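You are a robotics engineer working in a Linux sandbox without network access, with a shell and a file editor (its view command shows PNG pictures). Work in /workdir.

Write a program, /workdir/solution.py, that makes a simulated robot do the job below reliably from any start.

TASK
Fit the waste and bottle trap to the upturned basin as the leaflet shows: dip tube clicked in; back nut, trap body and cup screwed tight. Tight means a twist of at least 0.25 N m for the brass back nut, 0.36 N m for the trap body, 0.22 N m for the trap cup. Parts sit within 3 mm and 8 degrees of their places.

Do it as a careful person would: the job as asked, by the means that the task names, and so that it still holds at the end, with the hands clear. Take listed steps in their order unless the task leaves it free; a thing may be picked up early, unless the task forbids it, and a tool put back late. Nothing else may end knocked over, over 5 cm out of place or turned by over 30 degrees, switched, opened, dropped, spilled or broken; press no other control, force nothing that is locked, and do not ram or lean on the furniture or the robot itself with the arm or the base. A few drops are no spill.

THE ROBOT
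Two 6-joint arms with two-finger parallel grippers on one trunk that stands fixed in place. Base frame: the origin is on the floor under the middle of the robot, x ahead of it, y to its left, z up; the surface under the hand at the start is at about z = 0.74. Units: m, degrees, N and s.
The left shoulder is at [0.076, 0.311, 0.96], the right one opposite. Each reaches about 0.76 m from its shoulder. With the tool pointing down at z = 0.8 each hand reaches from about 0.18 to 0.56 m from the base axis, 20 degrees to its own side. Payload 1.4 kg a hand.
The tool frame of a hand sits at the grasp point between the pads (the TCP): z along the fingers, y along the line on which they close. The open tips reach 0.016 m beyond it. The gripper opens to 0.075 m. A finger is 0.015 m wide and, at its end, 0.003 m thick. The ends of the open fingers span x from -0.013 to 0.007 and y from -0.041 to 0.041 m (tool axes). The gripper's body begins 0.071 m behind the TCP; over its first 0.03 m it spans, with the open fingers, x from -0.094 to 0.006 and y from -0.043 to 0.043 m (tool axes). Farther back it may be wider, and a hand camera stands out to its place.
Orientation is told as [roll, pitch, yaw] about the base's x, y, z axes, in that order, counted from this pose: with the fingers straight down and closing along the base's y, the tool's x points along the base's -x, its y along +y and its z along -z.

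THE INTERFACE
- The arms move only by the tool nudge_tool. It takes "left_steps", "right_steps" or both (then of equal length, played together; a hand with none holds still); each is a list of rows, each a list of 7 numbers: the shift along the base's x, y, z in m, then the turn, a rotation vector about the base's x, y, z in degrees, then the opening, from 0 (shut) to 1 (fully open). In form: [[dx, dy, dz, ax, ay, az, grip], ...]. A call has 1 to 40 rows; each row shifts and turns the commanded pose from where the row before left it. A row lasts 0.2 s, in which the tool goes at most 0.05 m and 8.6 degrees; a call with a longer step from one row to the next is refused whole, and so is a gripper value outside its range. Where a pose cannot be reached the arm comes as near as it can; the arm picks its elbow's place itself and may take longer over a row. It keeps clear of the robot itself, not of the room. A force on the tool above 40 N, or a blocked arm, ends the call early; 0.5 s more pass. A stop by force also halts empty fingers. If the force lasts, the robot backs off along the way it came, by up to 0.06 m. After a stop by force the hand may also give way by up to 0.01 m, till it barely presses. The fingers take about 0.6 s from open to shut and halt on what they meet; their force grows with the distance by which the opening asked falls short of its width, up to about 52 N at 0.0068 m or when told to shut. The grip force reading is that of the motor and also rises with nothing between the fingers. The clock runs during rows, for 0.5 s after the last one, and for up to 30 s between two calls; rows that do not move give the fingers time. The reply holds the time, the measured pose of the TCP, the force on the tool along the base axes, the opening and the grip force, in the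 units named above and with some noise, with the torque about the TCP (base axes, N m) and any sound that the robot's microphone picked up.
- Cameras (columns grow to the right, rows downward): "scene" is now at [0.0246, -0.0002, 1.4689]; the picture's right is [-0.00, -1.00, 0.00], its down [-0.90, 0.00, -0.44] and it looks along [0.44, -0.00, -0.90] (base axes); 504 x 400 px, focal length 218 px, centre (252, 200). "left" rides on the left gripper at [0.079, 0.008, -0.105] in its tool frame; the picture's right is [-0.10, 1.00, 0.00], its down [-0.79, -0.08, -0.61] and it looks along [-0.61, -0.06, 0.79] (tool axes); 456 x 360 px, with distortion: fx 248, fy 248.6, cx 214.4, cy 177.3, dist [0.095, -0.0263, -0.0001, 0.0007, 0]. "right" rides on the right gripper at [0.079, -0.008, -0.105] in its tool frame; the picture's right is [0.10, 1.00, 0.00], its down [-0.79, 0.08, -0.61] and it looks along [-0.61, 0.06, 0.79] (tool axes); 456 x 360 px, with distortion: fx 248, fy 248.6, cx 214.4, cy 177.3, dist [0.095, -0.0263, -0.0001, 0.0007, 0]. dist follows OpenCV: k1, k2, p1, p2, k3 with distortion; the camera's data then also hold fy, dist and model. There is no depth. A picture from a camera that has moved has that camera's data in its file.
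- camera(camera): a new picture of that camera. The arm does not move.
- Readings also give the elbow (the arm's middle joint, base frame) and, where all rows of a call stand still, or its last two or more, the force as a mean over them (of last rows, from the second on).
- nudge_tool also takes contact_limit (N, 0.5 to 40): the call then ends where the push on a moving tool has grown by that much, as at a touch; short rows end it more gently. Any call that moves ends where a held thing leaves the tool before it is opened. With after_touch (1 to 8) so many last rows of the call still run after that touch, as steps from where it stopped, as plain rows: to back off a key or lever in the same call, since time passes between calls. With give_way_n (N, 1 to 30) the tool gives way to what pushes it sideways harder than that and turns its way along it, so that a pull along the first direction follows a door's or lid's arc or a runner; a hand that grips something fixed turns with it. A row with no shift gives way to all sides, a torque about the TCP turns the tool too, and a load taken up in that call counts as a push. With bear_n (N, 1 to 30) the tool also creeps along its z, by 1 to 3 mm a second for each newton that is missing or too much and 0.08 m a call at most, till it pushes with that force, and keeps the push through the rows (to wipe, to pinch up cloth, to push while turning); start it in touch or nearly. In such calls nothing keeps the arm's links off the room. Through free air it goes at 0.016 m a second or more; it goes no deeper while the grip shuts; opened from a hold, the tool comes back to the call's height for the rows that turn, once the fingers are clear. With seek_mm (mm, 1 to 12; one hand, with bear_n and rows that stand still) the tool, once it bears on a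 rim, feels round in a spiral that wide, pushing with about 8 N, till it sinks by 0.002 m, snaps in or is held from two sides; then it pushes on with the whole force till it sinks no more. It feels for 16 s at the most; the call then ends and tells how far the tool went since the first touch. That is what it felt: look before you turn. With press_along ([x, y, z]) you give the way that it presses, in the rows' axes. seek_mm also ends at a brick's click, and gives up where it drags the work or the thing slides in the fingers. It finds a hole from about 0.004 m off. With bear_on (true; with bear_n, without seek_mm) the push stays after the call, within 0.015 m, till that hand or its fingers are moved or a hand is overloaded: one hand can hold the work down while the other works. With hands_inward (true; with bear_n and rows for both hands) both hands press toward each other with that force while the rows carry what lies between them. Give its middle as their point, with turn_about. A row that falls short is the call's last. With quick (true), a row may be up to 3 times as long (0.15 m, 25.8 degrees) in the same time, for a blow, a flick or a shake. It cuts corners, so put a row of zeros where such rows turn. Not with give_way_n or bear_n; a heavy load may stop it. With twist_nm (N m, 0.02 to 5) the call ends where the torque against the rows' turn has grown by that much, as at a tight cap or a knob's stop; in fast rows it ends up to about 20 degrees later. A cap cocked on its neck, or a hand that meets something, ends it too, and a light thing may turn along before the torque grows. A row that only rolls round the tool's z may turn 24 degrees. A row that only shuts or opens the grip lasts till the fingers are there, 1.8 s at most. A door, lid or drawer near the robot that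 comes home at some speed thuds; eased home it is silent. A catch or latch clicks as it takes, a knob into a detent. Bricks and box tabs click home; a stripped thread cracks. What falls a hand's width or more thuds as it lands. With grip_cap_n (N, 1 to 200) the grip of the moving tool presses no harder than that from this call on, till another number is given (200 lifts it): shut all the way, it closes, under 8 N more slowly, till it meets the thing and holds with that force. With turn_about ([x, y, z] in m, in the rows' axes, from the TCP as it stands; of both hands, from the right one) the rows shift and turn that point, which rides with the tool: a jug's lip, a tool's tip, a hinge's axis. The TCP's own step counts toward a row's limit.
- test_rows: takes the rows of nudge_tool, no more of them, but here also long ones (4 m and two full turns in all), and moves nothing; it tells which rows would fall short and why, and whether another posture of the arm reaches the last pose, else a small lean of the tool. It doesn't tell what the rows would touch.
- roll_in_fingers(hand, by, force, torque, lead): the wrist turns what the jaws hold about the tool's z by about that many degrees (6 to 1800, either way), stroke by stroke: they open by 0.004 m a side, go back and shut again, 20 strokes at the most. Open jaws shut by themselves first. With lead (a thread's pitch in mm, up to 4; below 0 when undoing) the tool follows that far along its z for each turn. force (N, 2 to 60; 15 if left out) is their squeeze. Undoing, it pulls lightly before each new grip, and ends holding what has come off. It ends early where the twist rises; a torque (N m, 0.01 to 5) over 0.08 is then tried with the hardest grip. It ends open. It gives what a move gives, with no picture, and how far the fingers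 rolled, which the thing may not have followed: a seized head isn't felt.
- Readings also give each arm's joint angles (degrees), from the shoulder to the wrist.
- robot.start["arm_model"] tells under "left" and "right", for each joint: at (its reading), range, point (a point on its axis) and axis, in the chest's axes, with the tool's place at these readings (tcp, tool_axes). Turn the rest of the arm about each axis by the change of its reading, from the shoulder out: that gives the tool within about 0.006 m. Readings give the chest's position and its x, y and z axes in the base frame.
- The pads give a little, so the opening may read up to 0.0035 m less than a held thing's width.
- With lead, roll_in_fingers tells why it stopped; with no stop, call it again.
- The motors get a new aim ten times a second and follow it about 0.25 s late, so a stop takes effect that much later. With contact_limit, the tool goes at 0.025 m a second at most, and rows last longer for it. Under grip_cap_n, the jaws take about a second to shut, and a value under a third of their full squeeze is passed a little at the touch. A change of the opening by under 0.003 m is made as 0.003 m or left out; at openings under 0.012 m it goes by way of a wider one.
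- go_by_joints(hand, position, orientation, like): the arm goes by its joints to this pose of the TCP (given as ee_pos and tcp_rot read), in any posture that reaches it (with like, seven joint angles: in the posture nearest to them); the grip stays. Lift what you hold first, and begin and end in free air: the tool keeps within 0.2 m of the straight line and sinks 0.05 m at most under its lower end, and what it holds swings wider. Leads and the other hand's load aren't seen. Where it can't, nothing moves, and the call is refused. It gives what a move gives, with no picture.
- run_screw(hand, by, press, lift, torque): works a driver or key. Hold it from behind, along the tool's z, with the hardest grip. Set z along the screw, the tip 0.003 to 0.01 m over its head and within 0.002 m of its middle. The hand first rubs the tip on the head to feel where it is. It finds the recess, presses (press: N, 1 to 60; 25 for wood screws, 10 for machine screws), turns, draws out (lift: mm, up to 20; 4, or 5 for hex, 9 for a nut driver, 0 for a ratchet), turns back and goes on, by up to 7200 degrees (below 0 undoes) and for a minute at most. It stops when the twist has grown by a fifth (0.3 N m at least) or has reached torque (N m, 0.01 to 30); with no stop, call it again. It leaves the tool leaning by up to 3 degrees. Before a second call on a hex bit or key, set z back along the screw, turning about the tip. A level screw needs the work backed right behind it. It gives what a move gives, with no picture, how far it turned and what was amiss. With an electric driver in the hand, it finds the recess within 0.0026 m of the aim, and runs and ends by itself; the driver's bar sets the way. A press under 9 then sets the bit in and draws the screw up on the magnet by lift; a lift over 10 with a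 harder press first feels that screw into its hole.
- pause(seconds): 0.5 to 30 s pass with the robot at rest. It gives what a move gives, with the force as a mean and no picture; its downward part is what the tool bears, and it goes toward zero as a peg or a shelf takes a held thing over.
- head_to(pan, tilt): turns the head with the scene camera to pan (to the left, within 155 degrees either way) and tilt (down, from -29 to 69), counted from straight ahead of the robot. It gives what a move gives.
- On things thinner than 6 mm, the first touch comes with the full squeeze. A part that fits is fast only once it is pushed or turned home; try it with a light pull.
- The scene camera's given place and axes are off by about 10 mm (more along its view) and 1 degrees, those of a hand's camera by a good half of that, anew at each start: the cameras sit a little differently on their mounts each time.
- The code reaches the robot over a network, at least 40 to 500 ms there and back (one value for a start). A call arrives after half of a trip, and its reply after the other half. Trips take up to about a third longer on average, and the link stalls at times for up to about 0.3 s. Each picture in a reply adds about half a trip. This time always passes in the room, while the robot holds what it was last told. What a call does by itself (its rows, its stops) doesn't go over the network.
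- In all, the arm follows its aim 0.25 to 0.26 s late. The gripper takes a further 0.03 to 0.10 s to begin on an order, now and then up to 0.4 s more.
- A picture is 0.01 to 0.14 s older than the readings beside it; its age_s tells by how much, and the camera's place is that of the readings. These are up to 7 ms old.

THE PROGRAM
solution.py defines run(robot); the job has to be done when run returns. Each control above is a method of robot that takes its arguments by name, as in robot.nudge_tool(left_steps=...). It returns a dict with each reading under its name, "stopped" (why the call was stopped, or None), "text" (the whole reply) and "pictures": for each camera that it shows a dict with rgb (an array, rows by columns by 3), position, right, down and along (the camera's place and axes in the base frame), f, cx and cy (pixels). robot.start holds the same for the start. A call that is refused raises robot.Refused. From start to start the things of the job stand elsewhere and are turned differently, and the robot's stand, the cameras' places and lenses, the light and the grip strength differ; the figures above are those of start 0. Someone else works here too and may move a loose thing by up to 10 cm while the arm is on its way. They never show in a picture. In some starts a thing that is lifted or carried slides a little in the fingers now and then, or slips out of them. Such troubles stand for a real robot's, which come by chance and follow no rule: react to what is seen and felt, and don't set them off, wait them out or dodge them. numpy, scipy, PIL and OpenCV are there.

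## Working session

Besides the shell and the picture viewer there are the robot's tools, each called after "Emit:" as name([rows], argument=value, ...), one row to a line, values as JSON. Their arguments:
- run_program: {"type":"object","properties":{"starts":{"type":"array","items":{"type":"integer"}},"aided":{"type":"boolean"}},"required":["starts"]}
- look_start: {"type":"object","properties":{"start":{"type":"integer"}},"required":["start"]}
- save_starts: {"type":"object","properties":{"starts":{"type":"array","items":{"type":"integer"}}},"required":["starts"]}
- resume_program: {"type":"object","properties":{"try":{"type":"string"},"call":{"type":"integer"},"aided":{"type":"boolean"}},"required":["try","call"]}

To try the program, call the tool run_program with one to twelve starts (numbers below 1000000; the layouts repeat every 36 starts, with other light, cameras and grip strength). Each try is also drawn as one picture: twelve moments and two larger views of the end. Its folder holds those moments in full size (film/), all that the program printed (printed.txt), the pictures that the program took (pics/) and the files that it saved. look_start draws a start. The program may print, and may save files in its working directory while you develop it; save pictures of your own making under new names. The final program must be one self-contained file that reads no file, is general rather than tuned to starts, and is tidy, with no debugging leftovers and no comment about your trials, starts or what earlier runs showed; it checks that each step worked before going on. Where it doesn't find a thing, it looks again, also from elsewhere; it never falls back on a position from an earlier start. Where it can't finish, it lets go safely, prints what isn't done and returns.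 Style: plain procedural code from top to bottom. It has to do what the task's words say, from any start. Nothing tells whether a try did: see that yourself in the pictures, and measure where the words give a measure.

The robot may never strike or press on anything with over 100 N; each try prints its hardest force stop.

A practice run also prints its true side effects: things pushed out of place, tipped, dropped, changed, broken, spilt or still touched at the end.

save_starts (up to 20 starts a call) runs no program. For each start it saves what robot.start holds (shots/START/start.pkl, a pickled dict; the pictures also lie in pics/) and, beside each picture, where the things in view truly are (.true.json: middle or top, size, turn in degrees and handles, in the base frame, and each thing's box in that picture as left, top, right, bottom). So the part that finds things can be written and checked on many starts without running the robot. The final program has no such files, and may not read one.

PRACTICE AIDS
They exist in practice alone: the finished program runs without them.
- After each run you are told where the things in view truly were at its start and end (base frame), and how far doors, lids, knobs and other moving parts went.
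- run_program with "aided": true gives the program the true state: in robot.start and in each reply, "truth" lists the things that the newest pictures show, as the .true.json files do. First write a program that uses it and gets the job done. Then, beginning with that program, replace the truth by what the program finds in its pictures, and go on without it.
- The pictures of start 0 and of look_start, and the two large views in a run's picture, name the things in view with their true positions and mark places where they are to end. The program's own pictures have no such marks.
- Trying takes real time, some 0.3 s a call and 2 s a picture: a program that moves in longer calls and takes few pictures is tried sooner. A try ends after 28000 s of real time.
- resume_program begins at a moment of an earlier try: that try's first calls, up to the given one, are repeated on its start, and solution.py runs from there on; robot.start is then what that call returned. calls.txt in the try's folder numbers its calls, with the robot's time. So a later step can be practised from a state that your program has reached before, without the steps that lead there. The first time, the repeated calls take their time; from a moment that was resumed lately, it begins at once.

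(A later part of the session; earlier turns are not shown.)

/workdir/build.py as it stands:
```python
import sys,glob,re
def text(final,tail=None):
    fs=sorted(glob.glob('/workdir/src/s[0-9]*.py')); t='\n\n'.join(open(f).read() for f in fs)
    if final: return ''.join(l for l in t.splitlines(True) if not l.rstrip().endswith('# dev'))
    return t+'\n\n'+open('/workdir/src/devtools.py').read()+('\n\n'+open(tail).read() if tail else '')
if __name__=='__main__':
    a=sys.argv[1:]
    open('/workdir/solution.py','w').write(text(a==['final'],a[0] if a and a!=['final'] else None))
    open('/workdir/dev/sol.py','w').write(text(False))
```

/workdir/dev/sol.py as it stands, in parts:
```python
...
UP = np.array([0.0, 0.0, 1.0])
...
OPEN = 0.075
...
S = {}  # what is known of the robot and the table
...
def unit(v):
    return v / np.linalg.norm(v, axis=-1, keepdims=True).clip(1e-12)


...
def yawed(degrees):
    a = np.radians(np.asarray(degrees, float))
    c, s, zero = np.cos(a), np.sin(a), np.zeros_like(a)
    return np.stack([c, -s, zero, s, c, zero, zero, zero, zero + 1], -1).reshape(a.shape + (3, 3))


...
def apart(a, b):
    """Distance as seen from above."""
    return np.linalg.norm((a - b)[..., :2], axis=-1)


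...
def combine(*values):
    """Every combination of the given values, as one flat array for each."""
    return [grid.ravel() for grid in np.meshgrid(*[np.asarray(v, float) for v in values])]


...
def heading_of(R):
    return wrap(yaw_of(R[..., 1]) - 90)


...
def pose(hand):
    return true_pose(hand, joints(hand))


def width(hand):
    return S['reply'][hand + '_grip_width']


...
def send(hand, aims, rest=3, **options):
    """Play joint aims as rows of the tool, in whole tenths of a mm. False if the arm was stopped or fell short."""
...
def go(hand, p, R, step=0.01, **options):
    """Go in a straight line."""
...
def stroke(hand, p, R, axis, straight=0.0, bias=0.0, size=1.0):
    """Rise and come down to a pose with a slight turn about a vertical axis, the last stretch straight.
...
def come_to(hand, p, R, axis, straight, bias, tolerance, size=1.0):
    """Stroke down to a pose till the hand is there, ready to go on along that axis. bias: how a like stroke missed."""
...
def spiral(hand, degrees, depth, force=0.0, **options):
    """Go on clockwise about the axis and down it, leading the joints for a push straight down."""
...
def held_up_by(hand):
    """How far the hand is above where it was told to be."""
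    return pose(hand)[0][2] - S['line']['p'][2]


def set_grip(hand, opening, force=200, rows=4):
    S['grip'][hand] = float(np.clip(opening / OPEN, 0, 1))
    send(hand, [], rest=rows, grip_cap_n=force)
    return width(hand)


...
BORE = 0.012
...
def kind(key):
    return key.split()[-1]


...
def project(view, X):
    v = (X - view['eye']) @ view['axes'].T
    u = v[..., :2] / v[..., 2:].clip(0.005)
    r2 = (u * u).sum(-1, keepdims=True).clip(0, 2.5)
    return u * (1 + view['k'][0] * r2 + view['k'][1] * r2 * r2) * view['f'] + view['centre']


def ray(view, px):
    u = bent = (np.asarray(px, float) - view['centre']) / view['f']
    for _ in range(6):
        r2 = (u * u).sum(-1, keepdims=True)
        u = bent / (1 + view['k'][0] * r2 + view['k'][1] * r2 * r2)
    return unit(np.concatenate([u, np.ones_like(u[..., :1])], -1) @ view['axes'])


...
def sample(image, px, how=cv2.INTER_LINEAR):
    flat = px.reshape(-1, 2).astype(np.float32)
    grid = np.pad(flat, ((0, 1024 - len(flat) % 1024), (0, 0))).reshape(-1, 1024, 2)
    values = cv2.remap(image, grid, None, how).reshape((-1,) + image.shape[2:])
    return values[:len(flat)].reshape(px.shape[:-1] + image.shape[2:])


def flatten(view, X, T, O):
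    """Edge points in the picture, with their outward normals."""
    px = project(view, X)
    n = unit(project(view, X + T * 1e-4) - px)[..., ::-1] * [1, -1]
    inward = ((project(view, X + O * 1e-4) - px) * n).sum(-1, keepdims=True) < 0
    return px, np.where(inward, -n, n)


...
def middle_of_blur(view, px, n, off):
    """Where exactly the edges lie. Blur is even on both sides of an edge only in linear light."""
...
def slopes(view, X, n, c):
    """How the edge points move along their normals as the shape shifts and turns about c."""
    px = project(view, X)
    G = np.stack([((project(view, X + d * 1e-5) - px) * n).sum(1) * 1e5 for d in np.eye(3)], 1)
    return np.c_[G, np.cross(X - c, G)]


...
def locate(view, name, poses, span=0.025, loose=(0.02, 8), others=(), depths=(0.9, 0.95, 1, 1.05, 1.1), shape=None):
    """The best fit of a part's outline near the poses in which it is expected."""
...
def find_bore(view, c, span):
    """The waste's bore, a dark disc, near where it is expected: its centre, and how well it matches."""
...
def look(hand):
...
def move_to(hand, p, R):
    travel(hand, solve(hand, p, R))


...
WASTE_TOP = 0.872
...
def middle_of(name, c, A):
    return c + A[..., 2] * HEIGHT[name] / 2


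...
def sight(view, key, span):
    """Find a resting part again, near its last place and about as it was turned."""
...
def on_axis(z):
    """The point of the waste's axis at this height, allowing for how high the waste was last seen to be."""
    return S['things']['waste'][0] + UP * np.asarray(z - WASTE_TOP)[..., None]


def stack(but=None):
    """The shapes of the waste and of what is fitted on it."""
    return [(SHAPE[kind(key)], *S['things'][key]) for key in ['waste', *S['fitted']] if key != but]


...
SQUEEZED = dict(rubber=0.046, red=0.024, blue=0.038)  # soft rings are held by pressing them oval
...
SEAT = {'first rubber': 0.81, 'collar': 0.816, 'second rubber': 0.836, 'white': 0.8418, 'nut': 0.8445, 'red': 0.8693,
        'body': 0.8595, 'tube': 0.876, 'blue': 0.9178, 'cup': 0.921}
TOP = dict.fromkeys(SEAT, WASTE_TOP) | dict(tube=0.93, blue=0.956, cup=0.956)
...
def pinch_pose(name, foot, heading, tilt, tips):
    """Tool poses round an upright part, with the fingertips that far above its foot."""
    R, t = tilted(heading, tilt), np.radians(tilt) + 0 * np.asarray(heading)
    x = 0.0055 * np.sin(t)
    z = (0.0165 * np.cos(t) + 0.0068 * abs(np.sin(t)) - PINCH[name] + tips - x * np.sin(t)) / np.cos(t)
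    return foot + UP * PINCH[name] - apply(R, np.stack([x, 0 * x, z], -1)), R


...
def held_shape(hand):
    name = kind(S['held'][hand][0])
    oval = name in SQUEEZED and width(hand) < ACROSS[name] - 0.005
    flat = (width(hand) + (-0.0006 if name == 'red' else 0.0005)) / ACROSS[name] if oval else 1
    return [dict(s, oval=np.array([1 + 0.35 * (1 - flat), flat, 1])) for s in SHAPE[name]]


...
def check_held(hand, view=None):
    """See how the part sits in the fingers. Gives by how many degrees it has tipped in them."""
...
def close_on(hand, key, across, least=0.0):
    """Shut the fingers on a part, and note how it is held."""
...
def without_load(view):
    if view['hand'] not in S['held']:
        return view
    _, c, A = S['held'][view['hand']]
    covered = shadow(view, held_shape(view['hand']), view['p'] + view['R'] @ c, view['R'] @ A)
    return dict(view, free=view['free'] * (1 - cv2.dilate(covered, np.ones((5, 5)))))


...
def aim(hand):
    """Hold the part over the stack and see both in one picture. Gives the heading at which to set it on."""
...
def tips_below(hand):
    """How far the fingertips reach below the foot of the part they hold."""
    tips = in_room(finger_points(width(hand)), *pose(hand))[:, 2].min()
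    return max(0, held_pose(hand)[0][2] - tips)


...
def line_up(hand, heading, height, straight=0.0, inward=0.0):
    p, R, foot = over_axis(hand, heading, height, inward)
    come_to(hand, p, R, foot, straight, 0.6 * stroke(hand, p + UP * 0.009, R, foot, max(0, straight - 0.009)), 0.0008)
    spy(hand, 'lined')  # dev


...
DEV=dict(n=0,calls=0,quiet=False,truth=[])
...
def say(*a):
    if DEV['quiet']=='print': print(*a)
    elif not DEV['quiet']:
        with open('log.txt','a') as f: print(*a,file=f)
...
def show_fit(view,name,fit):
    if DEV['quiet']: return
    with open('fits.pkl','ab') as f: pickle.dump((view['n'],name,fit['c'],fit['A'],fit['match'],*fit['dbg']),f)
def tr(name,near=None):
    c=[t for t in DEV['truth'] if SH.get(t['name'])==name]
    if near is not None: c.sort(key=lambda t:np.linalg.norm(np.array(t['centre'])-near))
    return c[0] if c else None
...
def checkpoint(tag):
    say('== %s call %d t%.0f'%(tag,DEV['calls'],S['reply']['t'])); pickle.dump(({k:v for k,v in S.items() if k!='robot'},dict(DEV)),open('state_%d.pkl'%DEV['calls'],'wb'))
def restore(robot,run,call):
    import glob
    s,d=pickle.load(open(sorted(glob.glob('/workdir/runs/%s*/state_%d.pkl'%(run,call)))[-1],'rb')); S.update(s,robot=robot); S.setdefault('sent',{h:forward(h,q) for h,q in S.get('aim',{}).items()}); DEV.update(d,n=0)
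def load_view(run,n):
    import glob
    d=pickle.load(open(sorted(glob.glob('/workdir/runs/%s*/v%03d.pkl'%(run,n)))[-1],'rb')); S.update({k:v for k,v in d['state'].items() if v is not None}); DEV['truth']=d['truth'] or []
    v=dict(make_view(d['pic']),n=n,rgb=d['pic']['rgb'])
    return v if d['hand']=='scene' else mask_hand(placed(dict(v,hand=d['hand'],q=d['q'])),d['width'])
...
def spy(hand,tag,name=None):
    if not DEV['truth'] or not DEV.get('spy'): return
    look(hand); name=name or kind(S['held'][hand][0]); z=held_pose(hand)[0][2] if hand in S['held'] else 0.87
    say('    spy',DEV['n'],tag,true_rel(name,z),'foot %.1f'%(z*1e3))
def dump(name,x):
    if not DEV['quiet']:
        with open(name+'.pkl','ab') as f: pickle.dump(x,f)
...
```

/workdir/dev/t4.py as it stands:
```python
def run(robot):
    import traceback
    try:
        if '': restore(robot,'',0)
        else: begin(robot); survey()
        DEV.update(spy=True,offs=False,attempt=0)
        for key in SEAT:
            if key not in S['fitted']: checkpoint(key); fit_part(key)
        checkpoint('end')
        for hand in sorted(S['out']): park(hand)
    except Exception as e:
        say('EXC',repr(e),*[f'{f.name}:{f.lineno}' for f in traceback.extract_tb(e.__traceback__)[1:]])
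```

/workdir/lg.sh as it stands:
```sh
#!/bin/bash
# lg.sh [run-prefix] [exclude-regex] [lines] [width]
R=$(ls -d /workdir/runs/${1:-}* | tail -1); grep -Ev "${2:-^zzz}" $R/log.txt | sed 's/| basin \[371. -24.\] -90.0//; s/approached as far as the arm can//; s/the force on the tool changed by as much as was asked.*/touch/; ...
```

View /workdir/dev/z.png

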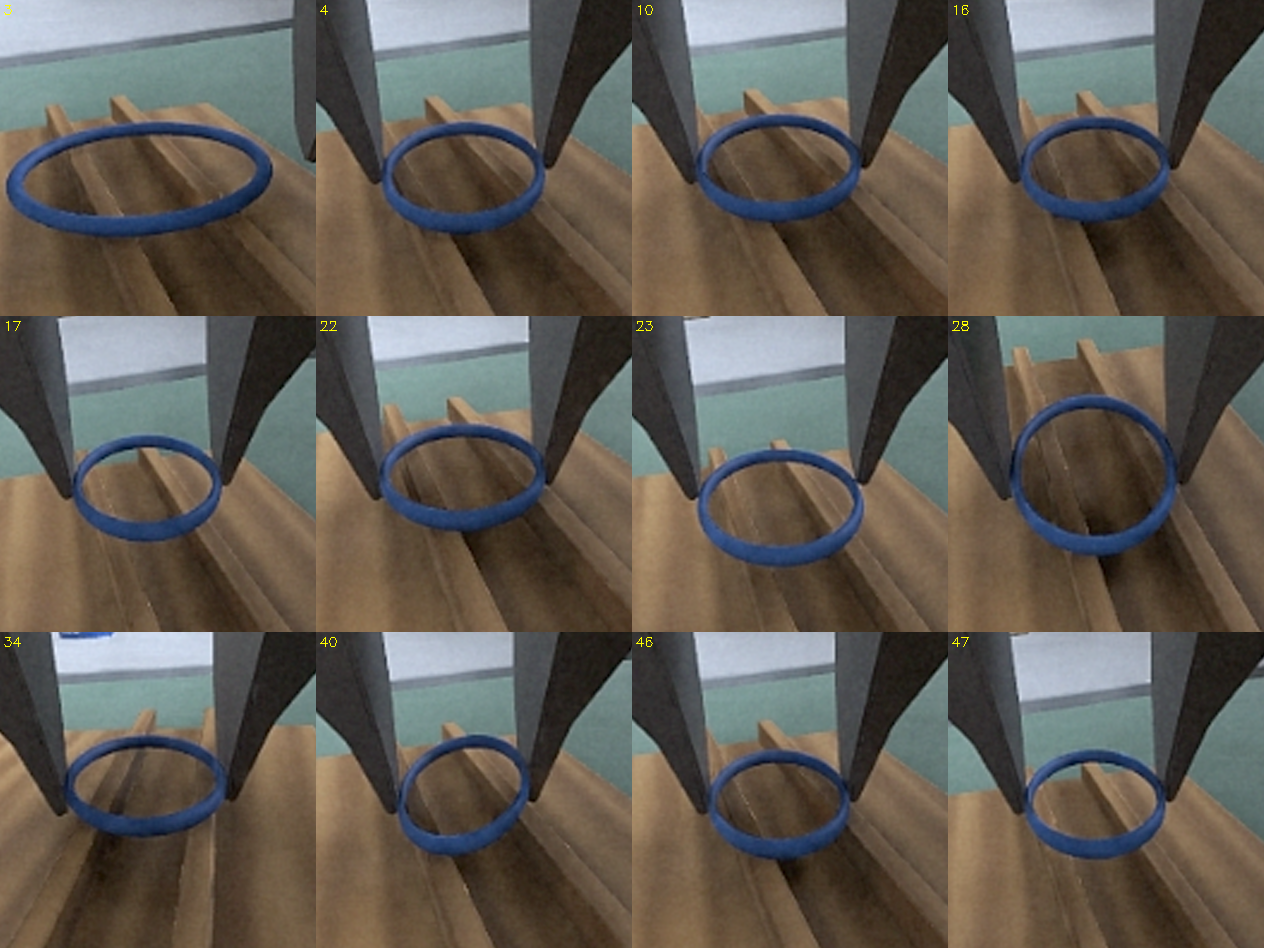

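```bash
cd /workdir && cat > dev/t5.py <<'EOF'
def run(robot):
    import traceback
    try:
        restore(robot,'063_start7',462); DEV.update(spy=True)
        key='blue'; hand='left'; hd=83
        for tilt,tips,sq,cap,rows,dx in [(35,-.005,.038,15,6,0),(35,-.005,.038,15,25,0),(35,-.005,.035,15,6,0),(35,-.005,.033,15,6,0),(35,-.003,.038,15,6,0),(35,-.003,.035,15,6,0),(35,-.003,.033,15,6,0),(35,-.001,.033,15,6,0),(35,-.005,.038,200,6,0),(35,-.005,.038,4,16,0),(35,-.005,.038,15,6,-.005),(35,-.005,.038,15,6,.005),(35,-.005,.043,15,6,0),(10,-.005,.038,15,6,0)]:
            DEV['quiet']=True
            S['grip'][hand]=1.0
            c=S['things'][key][0]; p,R=pinch_pose(key,c,hd,tilt,tips)
            if apart(pose(hand)[0],p)>0.05: move_to(hand,p+UP*0.045,R); sight(look(hand),key,0.03)
            c=S['things'][key][0]; p,R=pinch_pose(key,c,hd,tilt,tips)
            go(hand,p+UP*0.03,R)
            b=stroke(hand,p+UP*0.015,R,p); sight(look(hand),key,0.02)
            c=S['things'][key][0]; p,R=pinch_pose(key,c+dx*yawed(hd)[:,0],hd,tilt,tips)
            come_to(hand,p,R,p,0.009,0.6*b,0.001)
            DEV['quiet']=False
            out=[]
            def snap(pic=True):
                if pic: v=look(hand); t=tr('blue'); out.append('%s t%d'%((np.array(t['centre'])*1e3).round().astype(int),t['tilt']))
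                out.append('h%.0f w%.1f f%.1f |'%((pose(hand)[0][2]-p[2])*1e3,width(hand)*1e3,S['reply'][hand+'_grip_force']))
            set_grip(hand,sq,cap,rows); snap(False)
            go(hand,p+UP*0.02,R,step=0.007); snap()
            say(tilt,tips,sq,cap,rows,dx,*out)
            if tr('blue')['centre'][2]>0.76: go(hand,p+UP*0.005,R)
            set_grip(hand,OPEN)
    except Exception as e:
        say('EXC',repr(e),*[f'{f.name}:{f.lineno}' for f in traceback.extract_tb(e.__traceback__)[1:]])
EOF
python3 build.py dev/t5.py
```

```text
(no output)
```

Emit:
resume_program(try="063_start7", call=462, aided=true)

```text
start 7: the program ran to its end; ended at 1853 s after 142 calls; force stops 0; side effects: none; picture: runs/066_start7/film.png
truly, at the start (base frame, m): upturned steel basin middle [0.438, -0.062, 0.806], turned 1.0 degrees; thick rubber washer middle [0.349, 0.32, 0.757], turned -97.0 degrees; grey overflow collar middle [0.404, -0.545, 0.75], turned -115.0 degrees; thick rubber washer middle [0.327, 0.142, 0.757], turned -97.0 degrees; white plastic washer middle [0.338, 0.231, 0.755], turned -97.0 degrees; small red washer middle [0.423, 0.17, 0.755], turned -97.0 degrees; blue sealing ring middle [0.436, 0.269, 0.756], turned -97.0 degrees; brass back nut middle [0.588, -0.265, 0.745], turned -30.0 degrees; trap body middle [0.527, -0.482, 0.766], turned 70.0 degrees; grey dip tube middle [0.451, -0.281, 0.756], turned -55.0 degrees; trap cup middle [0.507, -0.376, 0.764], turned -61.0 degrees; washer board middle [0.384, 0.225, 0.747], turned -97.0 degrees; thread tape spool middle [0.4, 0.72, 0.748], turned -90.0 degrees
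truly, at the end (base frame, m): upturned steel basin middle [0.435, -0.061, 0.806], turned -1.0 degrees; grey overflow collar middle [0.445, -0.066, 0.826], turned -30.0 degrees; blue sealing ring middle [0.421, 0.267, 0.756], turned -104.0 degrees; brass back nut middle [0.435, -0.061, 0.85], turned 3.0 degrees; trap body middle [0.448, -0.057, 0.895], turned 19.0 degrees; grey dip tube middle [0.435, -0.061, 0.916], turned -69.0 degrees; trap cup middle [0.507, -0.376, 0.764], turned -61.0 degrees; washer board middle [0.376, 0.226, 0.747], turned -96.0 degrees; trap leaflet middle [0.789, 0.106, 0.873], turned -95.0 degrees; blue taped plastic pipe middle [0.418, -0.665, 0.792], turned -90.0 degrees; red taped copper pipe middle [0.418, -0.715, 0.792], turned -90.0 degrees; long copper pipe middle [0.482, -0.665, 0.804], turned -90.0 degrees
```

```bash
cd /workdir; ./lg.sh '' 'zzz' 30 150
```

```text
35 -0.005 0.038 15 6 0 h-2 w36.8 f0.8 | [435 269 756] t0 h21 w36.8 f0.1 |
35 -0.005 0.038 15 25 0 h-0 w36.8 f0.6 | [436 268 756] t0 h22 w36.8 f0.1 |
35 -0.005 0.035 15 6 0 h-1 w34.0 f1.4 | [436 267 778] t0 h22 w34.0 f0.4 |
35 -0.005 0.033 15 6 0 h-2 w32.4 f1.0 | [435 267 778] t0 h21 w32.4 f2.0 |
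35 -0.003 0.038 15 6 0 h-1 w36.8 f0.0 | [433 268 756] t0 h22 w36.4 f0.0 |
35 -0.003 0.035 15 6 0 h-1 w35.2 f0.6 | [431 269 774] t1 h22 w35.2 f1.1 |
35 -0.003 0.033 15 6 0 h-1 w32.0 f1.1 | [426 270 776] t0 h22 w32.0 f1.6 |
35 -0.001 0.033 15 6 0 h-2 w32.0 f2.1 | [428 268 777] t0 h20 w32.0 f1.6 |
35 -0.005 0.038 200 6 0 h-0 w38.0 f0.7 | [427 269 756] t0 h23 w38.0 f0.0 |
35 -0.005 0.038 4 16 0 h-0 w38.4 f0.6 | [424 269 756] t0 h23 w38.4 f0.0 |
35 -0.005 0.038 15 6 -0.005 h-2 w36.8 f1.6 | [422 269 756] t0 h21 w36.8 f0.2 |
35 -0.005 0.038 15 6 0.005 h-2 w36.0 f0.1 | [422 269 756] t0 h23 w36.4 f0.0 |
35 -0.005 0.043 15 6 0 h-2 w42.4 f0.9 | [421 268 756] t0 h23 w42.4 f0.1 |
10 -0.005 0.038 15 6 0 h-2 w36.8 f0.3 | [420 268 773] t0 h20 w36.8 f0.3 |
604 1852.6 s nudge_tool
```

```bash
cd /workdir
cat > dev/t5.py <<'EOF'
def run(robot):
    import traceback
    try:
        restore(robot,'063_start7',462); DEV.update(spy=True)
        key='blue'; hand='left'; hd=83; tilt=35; tips=-0.002; S['misses']=0
        DEV['quiet']=True
        S['grip'][hand]=1.0
        c=S['things'][key][0]; p,R=pinch_pose(key,c,hd,tilt,tips)
        move_to(hand,p+UP*0.045,R); sight(look(hand),key,0.03)
        c=S['things'][key][0]; p,R=pinch_pose(key,c,hd,tilt,tips)
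        b=stroke(hand,p+UP*0.015,R,p); sight(look(hand),key,0.02)
        c=S['things'][key][0]; p,R=pinch_pose(key,c,hd,tilt,tips)
        come_to(hand,p,R,p,0.009,0.6*b,0.001)
        DEV['quiet']=False
        SQUEEZED['blue']=0.033
        close_on(hand,key,0.06); go(hand,p+UP*0.05,R,step=0.007); check_held(hand)
        heading=aim(hand); under=tips_below(hand); say('under',under)
        checkpoint('aimed')
        line_up(hand,heading,TOP['blue']+under+0.003,0,-0.006)
        for k in range(8):
            spiral(hand,1,0.002); spy(hand,'w%.1f up %.1f'%(width(hand)*1e3,held_up_by(hand)*1e3))
    except Exception as e:
        say('EXC',repr(e),*[f'{f.name}:{f.lineno}' for f in traceback.extract_tb(e.__traceback__)[1:]])
EOF
python3 build.py dev/t5.py
```

```text
(no output)
```

Emit:
resume_program(try="063_start7", call=462, aided=true)

```text
start 7: the program ran to its end; ended at 1540 s after 34 calls; force stops 0; side effects: none; picture: runs/067_start7/film.png
truly, at the start (base frame, m): upturned steel basin middle [0.438, -0.062, 0.806], turned 1.0 degrees; thick rubber washer middle [0.349, 0.32, 0.757], turned -97.0 degrees; grey overflow collar middle [0.404, -0.545, 0.75], turned -115.0 degrees; thick rubber washer middle [0.327, 0.142, 0.757], turned -97.0 degrees; white plastic washer middle [0.338, 0.231, 0.755], turned -97.0 degrees; small red washer middle [0.423, 0.17, 0.755], turned -97.0 degrees; blue sealing ring middle [0.436, 0.269, 0.756], turned -97.0 degrees; brass back nut middle [0.588, -0.265, 0.745], turned -30.0 degrees; trap body middle [0.527, -0.482, 0.766], turned 70.0 degrees; grey dip tube middle [0.451, -0.281, 0.756], turned -55.0 degrees; trap cup middle [0.507, -0.376, 0.764], turned -61.0 degrees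; washer board middle [0.384, 0.225, 0.747], turned -97.0 degrees; thread tape spool middle [0.4, 0.72, 0.748], turned -90.0 degrees
truly, at the end (base frame, m): upturned steel basin middle [0.435, -0.061, 0.806], turned -1.0 degrees; grey overflow collar middle [0.445, -0.066, 0.826], turned -30.0 degrees; blue sealing ring middle [0.432, -0.066, 0.929], turned 129.0 degrees; brass back nut middle [0.435, -0.061, 0.85], turned 3.0 degrees; trap body middle [0.448, -0.057, 0.895], turned 19.0 degrees; grey dip tube middle [0.435, -0.061, 0.916], turned -69.0 degrees; trap cup middle [0.507, -0.376, 0.764], turned -61.0 degrees; washer board middle [0.384, 0.225, 0.747], turned -97.0 degrees; blue taped plastic pipe middle [0.418, -0.665, 0.792], turned -90.0 degrees; trap leaflet middle [0.789, 0.106, 0.873], turned -95.0 degrees; red taped copper pipe middle [0.418, -0.715, 0.792], turned -90.0 degrees; long copper pipe middle [0.482, -0.665, 0.804], turned -90.0 degrees
```

```bash
cd /workdir && ./lg.sh '' 'zzz' 30 150;  python3 dev/show.py 067 4 2.4 66 5r 7r 8r 9r 10r 11r 12r 13r
```

```text
  held 3 0.86 [-2.7 0.3 2.2] tip 2.7 w 31.6 
    viewpoint [-20.0 0.0 24.0] hidden 0.00 slant 53
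  held 4 0.75 [-0.4 0.1 0.8] tip 0.1 w 31.6 
  stack 4 0.75 [-3.8 -0.3 2.9] lean 0.5
under 0
== aimed call 476 t1512
    spy 5 lined {3 -5 960 t2 y155} foot 959.5
    spy 6 w31.6 up 0.2 {2 -4 958 t2 y154} foot 957.8
    spy 7 w31.6 up 1.9 {2 -4 958 t1 y153} foot 957.6
    spy 8 w31.6 up 3.5 {2 -5 958 t1 y152} foot 957.3
    spy 9 w31.6 up 3.6 {2 -5 957 t1 y151} foot 955.3
    spy 10 w31.6 up 5.3 {5 -6 957 t2 y150} foot 955.1
    spy 11 w31.6 up 7.1 {5 -7 957 t2 y149} foot 954.9
    spy 12 w31.6 up 11.0 {5 -7 958 t1 y148} foot 956.9
    spy 13 w33.2 up 0.9 {-3 -5 929 t22 y129} foot 944.7
496 1539.8 s camera
```

View /workdir/dev/z.png

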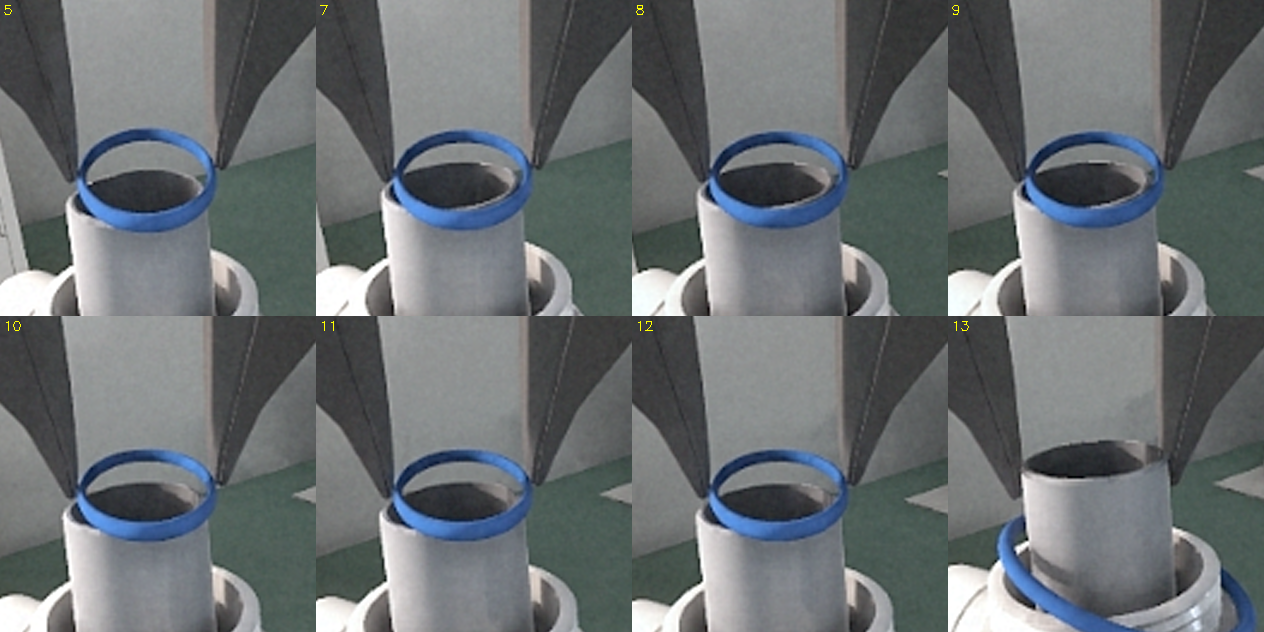

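```bash
cd /workdir && cat > dev/t5.py <<'EOF'
def run(robot):
    import traceback
    try:
        restore(robot,'063_start7',462); DEV.update(spy=True)
        key='blue'; hand='left'; hd=83; tilt=35; tips=-0.005
        for rel in (.036,.037,.038,.039,.041,.045):
            DEV['quiet']=True
            S['grip'][hand]=1.0
            c=S['things'][key][0]; p,R=pinch_pose(key,c,hd,tilt,tips)
            if apart(pose(hand)[0],p)>0.05: move_to(hand,p+UP*0.045,R); sight(look(hand),key,0.03)
            c=S['things'][key][0]; p,R=pinch_pose(key,c,hd,tilt,tips)
            go(hand,p+UP*0.03,R)
            b=stroke(hand,p+UP*0.015,R,p); sight(look(hand),key,0.02)
            c=S['things'][key][0]; p,R=pinch_pose(key,c,hd,tilt,tips)
            come_to(hand,p,R,p,0.009,0.6*b,0.001)
            DEV['quiet']=False
            out=[]
            def snap(pic=True):
                if pic: v=look(hand); t=tr('blue'); out.append('%d t%d'%(t['centre'][2]*1e3,t['tilt']))
                out.append('h%.0f w%.1f |'%((pose(hand)[0][2]-p[2])*1e3,width(hand)*1e3))
            set_grip(hand,.033,15,6)
            go(hand,p+UP*0.02,R,step=0.007); snap()
            set_grip(hand,rel,15,3); snap()
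            send(hand,[],rest=20); snap()
            go(hand,p+UP*0.05,R,step=0.01); snap()
            say(rel,*out)
            if tr('blue')['centre'][2]>0.76: go(hand,p+UP*0.005,R)
            set_grip(hand,OPEN)
    except Exception as e:
        say('EXC',repr(e),*[f'{f.name}:{f.lineno}' for f in traceback.extract_tb(e.__traceback__)[1:]])
EOF
python3 build.py dev/t5.py
```

```text
(no output)
```

Emit:
resume_program(try="063_start7", call=462, aided=true)

```text
start 7: the program ran to its end; ended at 1703 s after 100 calls; force stops 0; side effects: none; picture: runs/068_start7/film.png
truly, at the start (base frame, m): upturned steel basin middle [0.438, -0.062, 0.806], turned 1.0 degrees; thick rubber washer middle [0.349, 0.32, 0.757], turned -97.0 degrees; grey overflow collar middle [0.404, -0.545, 0.75], turned -115.0 degrees; thick rubber washer middle [0.327, 0.142, 0.757], turned -97.0 degrees; white plastic washer middle [0.338, 0.231, 0.755], turned -97.0 degrees; small red washer middle [0.423, 0.17, 0.755], turned -97.0 degrees; blue sealing ring middle [0.436, 0.269, 0.756], turned -97.0 degrees; brass back nut middle [0.588, -0.265, 0.745], turned -30.0 degrees; trap body middle [0.527, -0.482, 0.766], turned 70.0 degrees; grey dip tube middle [0.451, -0.281, 0.756], turned -55.0 degrees; trap cup middle [0.507, -0.376, 0.764], turned -61.0 degrees; washer board middle [0.384, 0.225, 0.747], turned -97.0 degrees; thread tape spool middle [0.4, 0.72, 0.748], turned -90.0 degrees
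truly, at the end (base frame, m): upturned steel basin middle [0.435, -0.061, 0.806], turned -1.0 degrees; grey overflow collar middle [0.445, -0.066, 0.826], turned -30.0 degrees; blue sealing ring middle [0.429, 0.267, 0.756], turned -96.0 degrees; brass back nut middle [0.435, -0.061, 0.85], turned 3.0 degrees; trap body middle [0.448, -0.057, 0.895], turned 19.0 degrees; grey dip tube middle [0.435, -0.061, 0.916], turned -69.0 degrees; trap cup middle [0.507, -0.376, 0.764], turned -61.0 degrees; washer board middle [0.382, 0.225, 0.747], turned -97.0 degrees; trap leaflet middle [0.789, 0.106, 0.873], turned -95.0 degrees; blue taped plastic pipe middle [0.418, -0.665, 0.792], turned -90.0 degrees; red taped copper pipe middle [0.418, -0.715, 0.792], turned -90.0 degrees; long copper pipe middle [0.482, -0.665, 0.804], turned -90.0 degrees
```

```bash
cd /workdir && ./lg.sh '' 'zzz' 30 150
```

```text
0.036 777 t0 h21 w31.2 | 756 t0 h21 w36.4 | 756 t0 h22 w36.4 | 756 t0 h52 w36.4 |
0.037 778 t0 h22 w31.6 | 756 t0 h23 w36.8 | 756 t0 h24 w36.8 | 756 t0 h53 w36.8 |
0.038 778 t0 h22 w31.6 | 756 t0 h23 w38.4 | 756 t0 h23 w38.4 | 756 t0 h51 w38.4 |
0.039 780 t0 h23 w31.2 | 756 t0 h24 w39.2 | 756 t0 h25 w39.2 | 756 t0 h53 w39.2 |
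0.041 779 t0 h22 w31.2 | 756 t0 h22 w41.2 | 756 t0 h23 w41.2 | 756 t0 h52 w41.2 |
0.045 778 t0 h23 w31.6 | 756 t0 h23 w45.6 | 756 t0 h24 w45.6 | 756 t0 h52 w45.6 |
562 1703.3 s nudge_tool
```

```bash
cd /workdir
cd dev && cat > f3.py <<'EOF'
from sol import *
import sys,glob,pickle,re
DEV['quiet']=True
def load(run,n):
    v=load_view(run,n); w=pickle.load(open(glob.glob('/workdir/runs/%s*/v%03d.pkl'%(run,n))[0],'rb'))['width']
    S['reply']={v['hand']+'_grip_width':w}; return v
rows={}
for R in sorted(sum([glob.glob('/workdir/runs/%s*'%a) for a in sys.argv[1:]],[])):
    run=R.split('/')[-1]+'/'; run=run[:-1]
    for n in map(int,re.findall(r'spy (\d+) lined',open(R+'/log.txt').read())):
        try: v=load(run+'/../'+run,n)
        except Exception as e: print(e); continue
        hand=v['hand']; key,c,A=S['held'][hand]; name=kind(key)
        b=np.array(tr('basin')['centre'])*[1,1,0]; hc,hA=v['p']+v['R']@c,v['R']@A
        T=tr(name,hc); t=np.array(T['centre'])-b-yawed(T['yaw'])[:,0]*dict(collar=.0115,body=.0145).get(name,0)
        H=yawed(heading_of(v['R']))
        ft=locate(v,name,[(hc,hA)],0.006,(0.004,3),stack(),(0.97,1,1.03),held_shape(hand))
        if 'body' in S['fitted']:
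            fb=locate(without_load(v),'body',[S['things']['body']],0.012,(0.015,[2,2,5]),stack('body')); ref=fb['c']+fb['A'][:,2]*0.06-UP*(SEAT['body']+.06)
        elif name=='body':
            fb=locate(without_load(v),'nut',[S['things']['nut']],0.012,(0.015,[2,2,5]),stack('nut')); ref=fb['c']-UP*SEAT['nut']
        else:
            fb=find_bore(without_load(v),S['things']['waste'][0],0.006); ref=fb['c']-UP*WASTE_TOP
        rows.setdefault(name,[]).append(np.r_[t@H,(middle_of(name,hc,hA)-on_axis(0)-t)@H,(middle_of(name,ft['c'],ft['A'])-ref-t)@H,ft['match']/100,fb['match']/100]*1e3)
pickle.dump(rows,open('rows.pkl','wb'))
for k,r in rows.items():
    r=np.array(r); print('%-6s n%2d'%(k,len(r)),'true',r[:,:2].mean(0).round(1),r[:,:2].std(0).round(1),'state err',r[:,3:6].mean(0).round(1),r[:,3:6].std(0).round(1),'look2',np.median(r[:,6:9],0).round(1),r[:,6:9].std(0).round(1),r[:,9:].mean(0).round(0))
EOF
python3 f3.py 063
```

```text
rubber n15 true [-0.4 -1.4] [2.3 1.6] state err [0.7 1.3 1.3] [1.8 1.6 1.6] look2 [-3.8  0.2  4.6] [7.7 1.1 5.9] [7. 5.]
collar n 6 true [1.  2.1] [1.7 2.2] state err [-1.2 -2.1  1.4] [1.5 1.8 1.6] look2 [-32.5   0.   32.5] [38.8  1.7 12.6] [6. 1.]
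white  n 6 true [0. 0.] [0.6 1.9] state err [-0. -0.  2.] [0.8 2.1 1.7] look2 [-1.9 -0.   1.9] [0.7 0.5 0.6] [ 6. 10.]
nut    n 5 true [-0.1  2.1] [0.8 2.6] state err [-0.4 -1.6  1.4] [0.8 1.9 0.7] look2 [-4.5 -0.   5. ] [25.1  5.4 15. ] [6. 3.]
red    n 4 true [ 3.3 -1. ] [2.9 1.5] state err [-3.2  1.1  4. ] [2.9 1.6 1.8] look2 [-3.2  0.1  2.1] [16.9  5.4 15.1] [5. 2.]
body   n 3 true [0.5 1. ] [0.3 0.8] state err [-0.7 -0.9  3.2] [0.3 0.3 0.4] look2 [ 0.8 -0.8 -2.3] [6.5 2.7 8.7] [6. 6.]
tube   n 7 true [-2.2  0.8] [2.  1.8] state err [ 2.2 -0.7 -0.6] [1.6 1.5 1.2] look2 [ 0.5 -0.2 -1. ] [1.7 0.5 0.7] [7. 7.]
blue   n 6 true [-2.6 -0.5] [1.7 1.1] state err [ 2.   0.7 -0.7] [2.1 0.8 1.4] look2 [ 1.8  0.2 -2. ] [2.  0.5 0.9] [8. 6.]
cup    n 3 true [-0.5  0.1] [0.6 0.2] state err [-0.4  0.1  2.5] [0.5 0.8 1.5] look2 [-0.2  0.2  0.5] [0.3 0.4 0.9] [6. 6.]
```

```bash
cd /workdir && python3 dev/show.py 063_start28 3 2.2 90 19r 27r 43r 52r 86r 101r
```

```text
(no output)
```

View /workdir/dev/z.png

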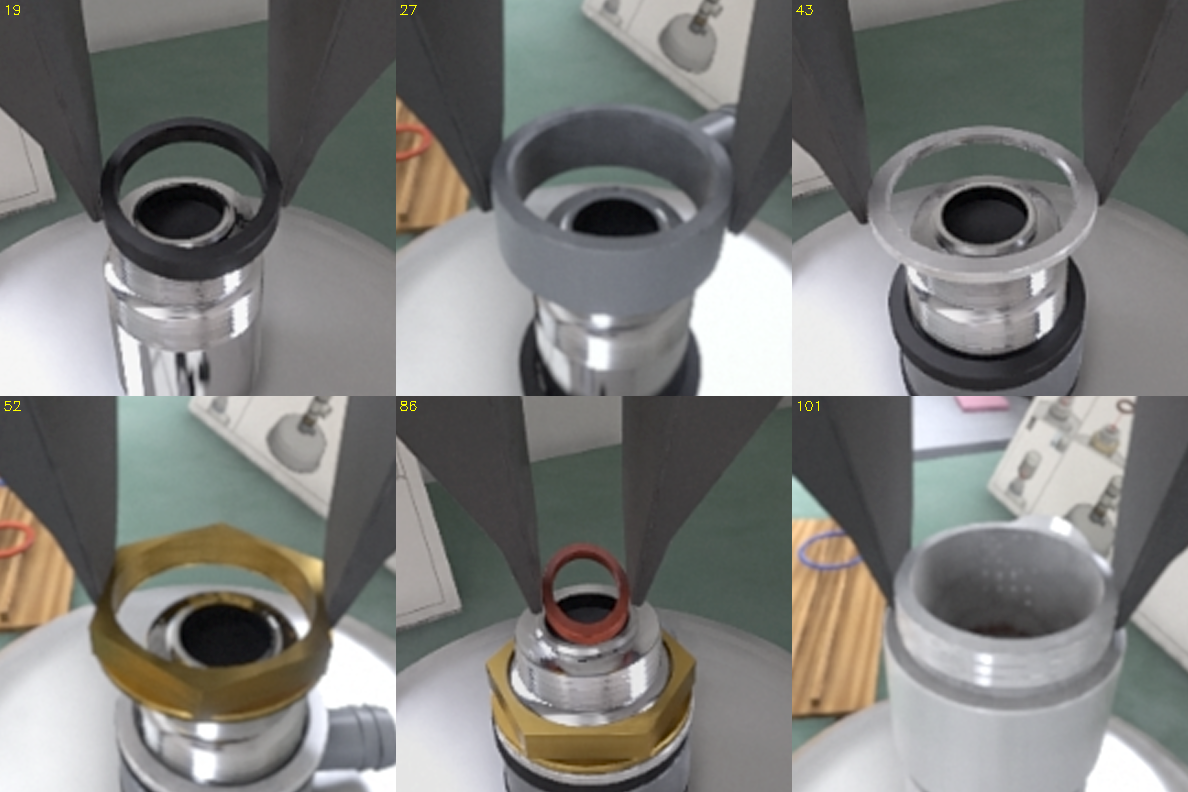

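```bash
cd /workdir && python3 - <<'EOF'
import sys; sys.path.insert(0,'dev'); from ed import *
cut('s2_vision.py','find_bore','''def find_bore(view, c, span, deep=0.02):
    """The waste's bore, a dark disc, near where it is expected. deep: by how much its distance may be off."""
    a = np.arange(48) * np.pi / 24
    spokes, away = np.c_[np.cos(a), np.sin(a), 0 * a], np.linalg.norm(c - view['eye'])
    rim, n = flatten(view, c + BORE * spokes, np.cross(UP, spokes), spokes)
    middle, light = rim.mean(0), np.log(cv2.GaussianBlur(view['grey'], (0, 0), 0.7) + 8)
    m = int(span * view['f'][0] / away) + 1
    shifts, scales = np.stack(combine(*[range(-m, m + 1)] * 2), 1)[:, None], 1 + np.linspace(-6, 6, 5) * deep
    scores = []
    for scale in scales:
        px, within = middle + shifts + (rim - middle) * scale, middle + shifts + (rim - middle) * 0.5
        inner, core = sample(light, px - 1.5 * n), sample(light, within)
        rough = abs(np.c_[inner, core] - np.percentile(core, 30, 1)[:, None]).clip(0, 0.5)
        step = (sample(light, px + 1.5 * n) - inner).clip(None, 0.8) * sample(view['free'], px)
        scores.append(step.mean(1) - (rough * sample(view['free'], np.hstack([px, within]))).mean(1))
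    k, i = np.unravel_index(np.argmax(scores), np.shape(scores))
    c = view['eye'] + ray(view, project(view, c) + shifts[i, 0]) * away / scales[k]
    steps = np.arange(-3.5, 3.55, 0.1)
    for _ in range(2):
        rim, n = flatten(view, c + BORE * spokes, np.cross(UP, spokes), spokes)
        free = sample(view['free'], rim) > 0.99
        if free.sum() < 12:
            return dict(c=c, match=0)
        rim, n = rim[free], n[free]
        grey = sample(view['grey'] ** DEV.get('g', 1), rim[:, None] + steps[:, None] * n[:, None], cv2.INTER_CUBIC)
        dark = grey[:, 5:15].mean(1, keepdims=True).clip(np.median(grey[:, 5:15]))
        bright = np.percentile(grey[:, 50:58].mean(1), DEV.get('pc', 35)) if DEV.get('pc', 35) else grey[:, 48:56].mean(1, keepdims=True)
        off = steps[((grey > (dark + bright) / 2) & (steps > -2.45)).argmax(1)] - 0.05
        off = middle_of_blur(view, rim, n, off) if DEV.get('mb') else off
        J, along = slopes(view, c + BORE * spokes[free], n, c)[:, :3], unit(c - view['eye'])
        d = least_squares(lambda d: np.r_[J @ d / 1000 - off, 0.5 * (along @ (c + d / 1000 - view['eye']) - away) / deep],
                          np.zeros(3), loss='cauchy', f_scale=0.25)
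        c = c + d.x / 1000
    good = abs(d.fun[:-1]) < 0.5
    fit = dict(c=c, A=np.eye(3), match=good.sum() / max(free.sum(), 24) * min(1, np.max(scores) / free.mean() / 0.3))
    show_fit(view, 'bore', dict(fit, dbg=(rim, good)))  # dev
    return fit
''')
EOF
python3 build.py dev/t4.py; cd dev; cat > f4.py <<'EOF'
from sol import *
import sys,glob,pickle,re
DEV['quiet']=True
def load(run,n):
    v=load_view(run,n); w=pickle.load(open(glob.glob('/workdir/runs/%s*/v%03d.pkl'%(run,n))[0],'rb'))['width']
    S['reply']={v['hand']+'_grip_width':w}; return v
V=[(1,35,0),(2.2,35,0),(2.2,50,0),(2.2,0,0),(1,0,0),(2.2,35,1)]
rows={}
for R in sorted(glob.glob('/workdir/runs/06[03]*')):
    run=R.split('/')[-1]
    ns=list(map(int,re.findall(r'spy (\d+) lined',open(R+'/log.txt').read())))
    for n in sorted(ns+[n-1 for n in ns]):
        v=load(run+'/../'+run,n); hand=v['hand']
        if hand not in S['held']: continue
        key,c,A=S['held'][hand]; name=kind(key)
        if name not in('white','nut','collar'): continue
        b=np.array(tr('basin')['centre'])*[1,1,0]; hc,hA=v['p']+v['R']@c,v['R']@A
        T=tr(name,hc); t=np.array(T['centre'])-b-yawed(T['yaw'])[:,0]*dict(collar=.0115,body=.0145).get(name,0)
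        ft=locate(v,name,[(hc,hA)],0.006,(0.004,3),stack(),(0.97,1,1.03),held_shape(hand))
        true=middle_of(name,ft['c'],ft['A'])-t+UP*WASTE_TOP; d=unit(true-v['eye']); out=[]
        w=without_load(v)
        for g,pc,mb in V:
            DEV.update(g=g,pc=pc,mb=mb); fb=find_bore(w,S['things']['waste'][0],0.006); out+=[(fb['c']-true)@d*1e3,fb['match']]
        rows.setdefault((name,n in ns),[]).append(out)
for k,r in rows.items():
    r=np.array(r); print(k,len(r),'med',np.median(r[:,::2],0).round(1),'sd',r[:,::2].std(0).round(1),'m',r[:,1::2].mean(0).round(2))
EOF
python3 f4.py
```

```text
('collar', False) 7 med [-2.3 -6.6 -7.5 -8.6 -3.2 -8.3] sd [3.6 4.5 6.7 4.6 3.5 4.5] m [0.73 0.68 0.63 0.81 0.86 0.69]
('collar', True) 7 med [ 3.4  0.2 -0.8 -1.3  3.2 -6.7] sd [11.3 11.7 12.  11.  10.7 11.9] m [0.6  0.61 0.6  0.62 0.62 0.59]
('white', False) 7 med [4.  1.1 1.  0.9 3.7 0.8] sd [1.8 0.8 0.8 0.9 1.7 0.8] m [0.97 0.94 0.94 0.96 0.99 0.87]
('white', True) 7 med [3.  1.2 1.  0.8 2.7 0.8] sd [1.4 0.9 0.8 0.8 1.4 0.7] m [0.99 0.98 0.98 0.96 1.   0.92]
('nut', False) 6 med [ 3.4 -0.4 -1.1 -1.4  2.6 -3.5] sd [3.  3.4 4.1 3.4 2.9 4.8] m [0.85 0.81 0.79 0.89 0.91 0.76]
('nut', True) 6 med [ 3.   0.  -0.7 -2.7  0.7 -5.2] sd [22.4  3.9  3.6  6.9  4.2  3.6] m [0.6  0.62 0.6  0.81 0.84 0.71]
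```

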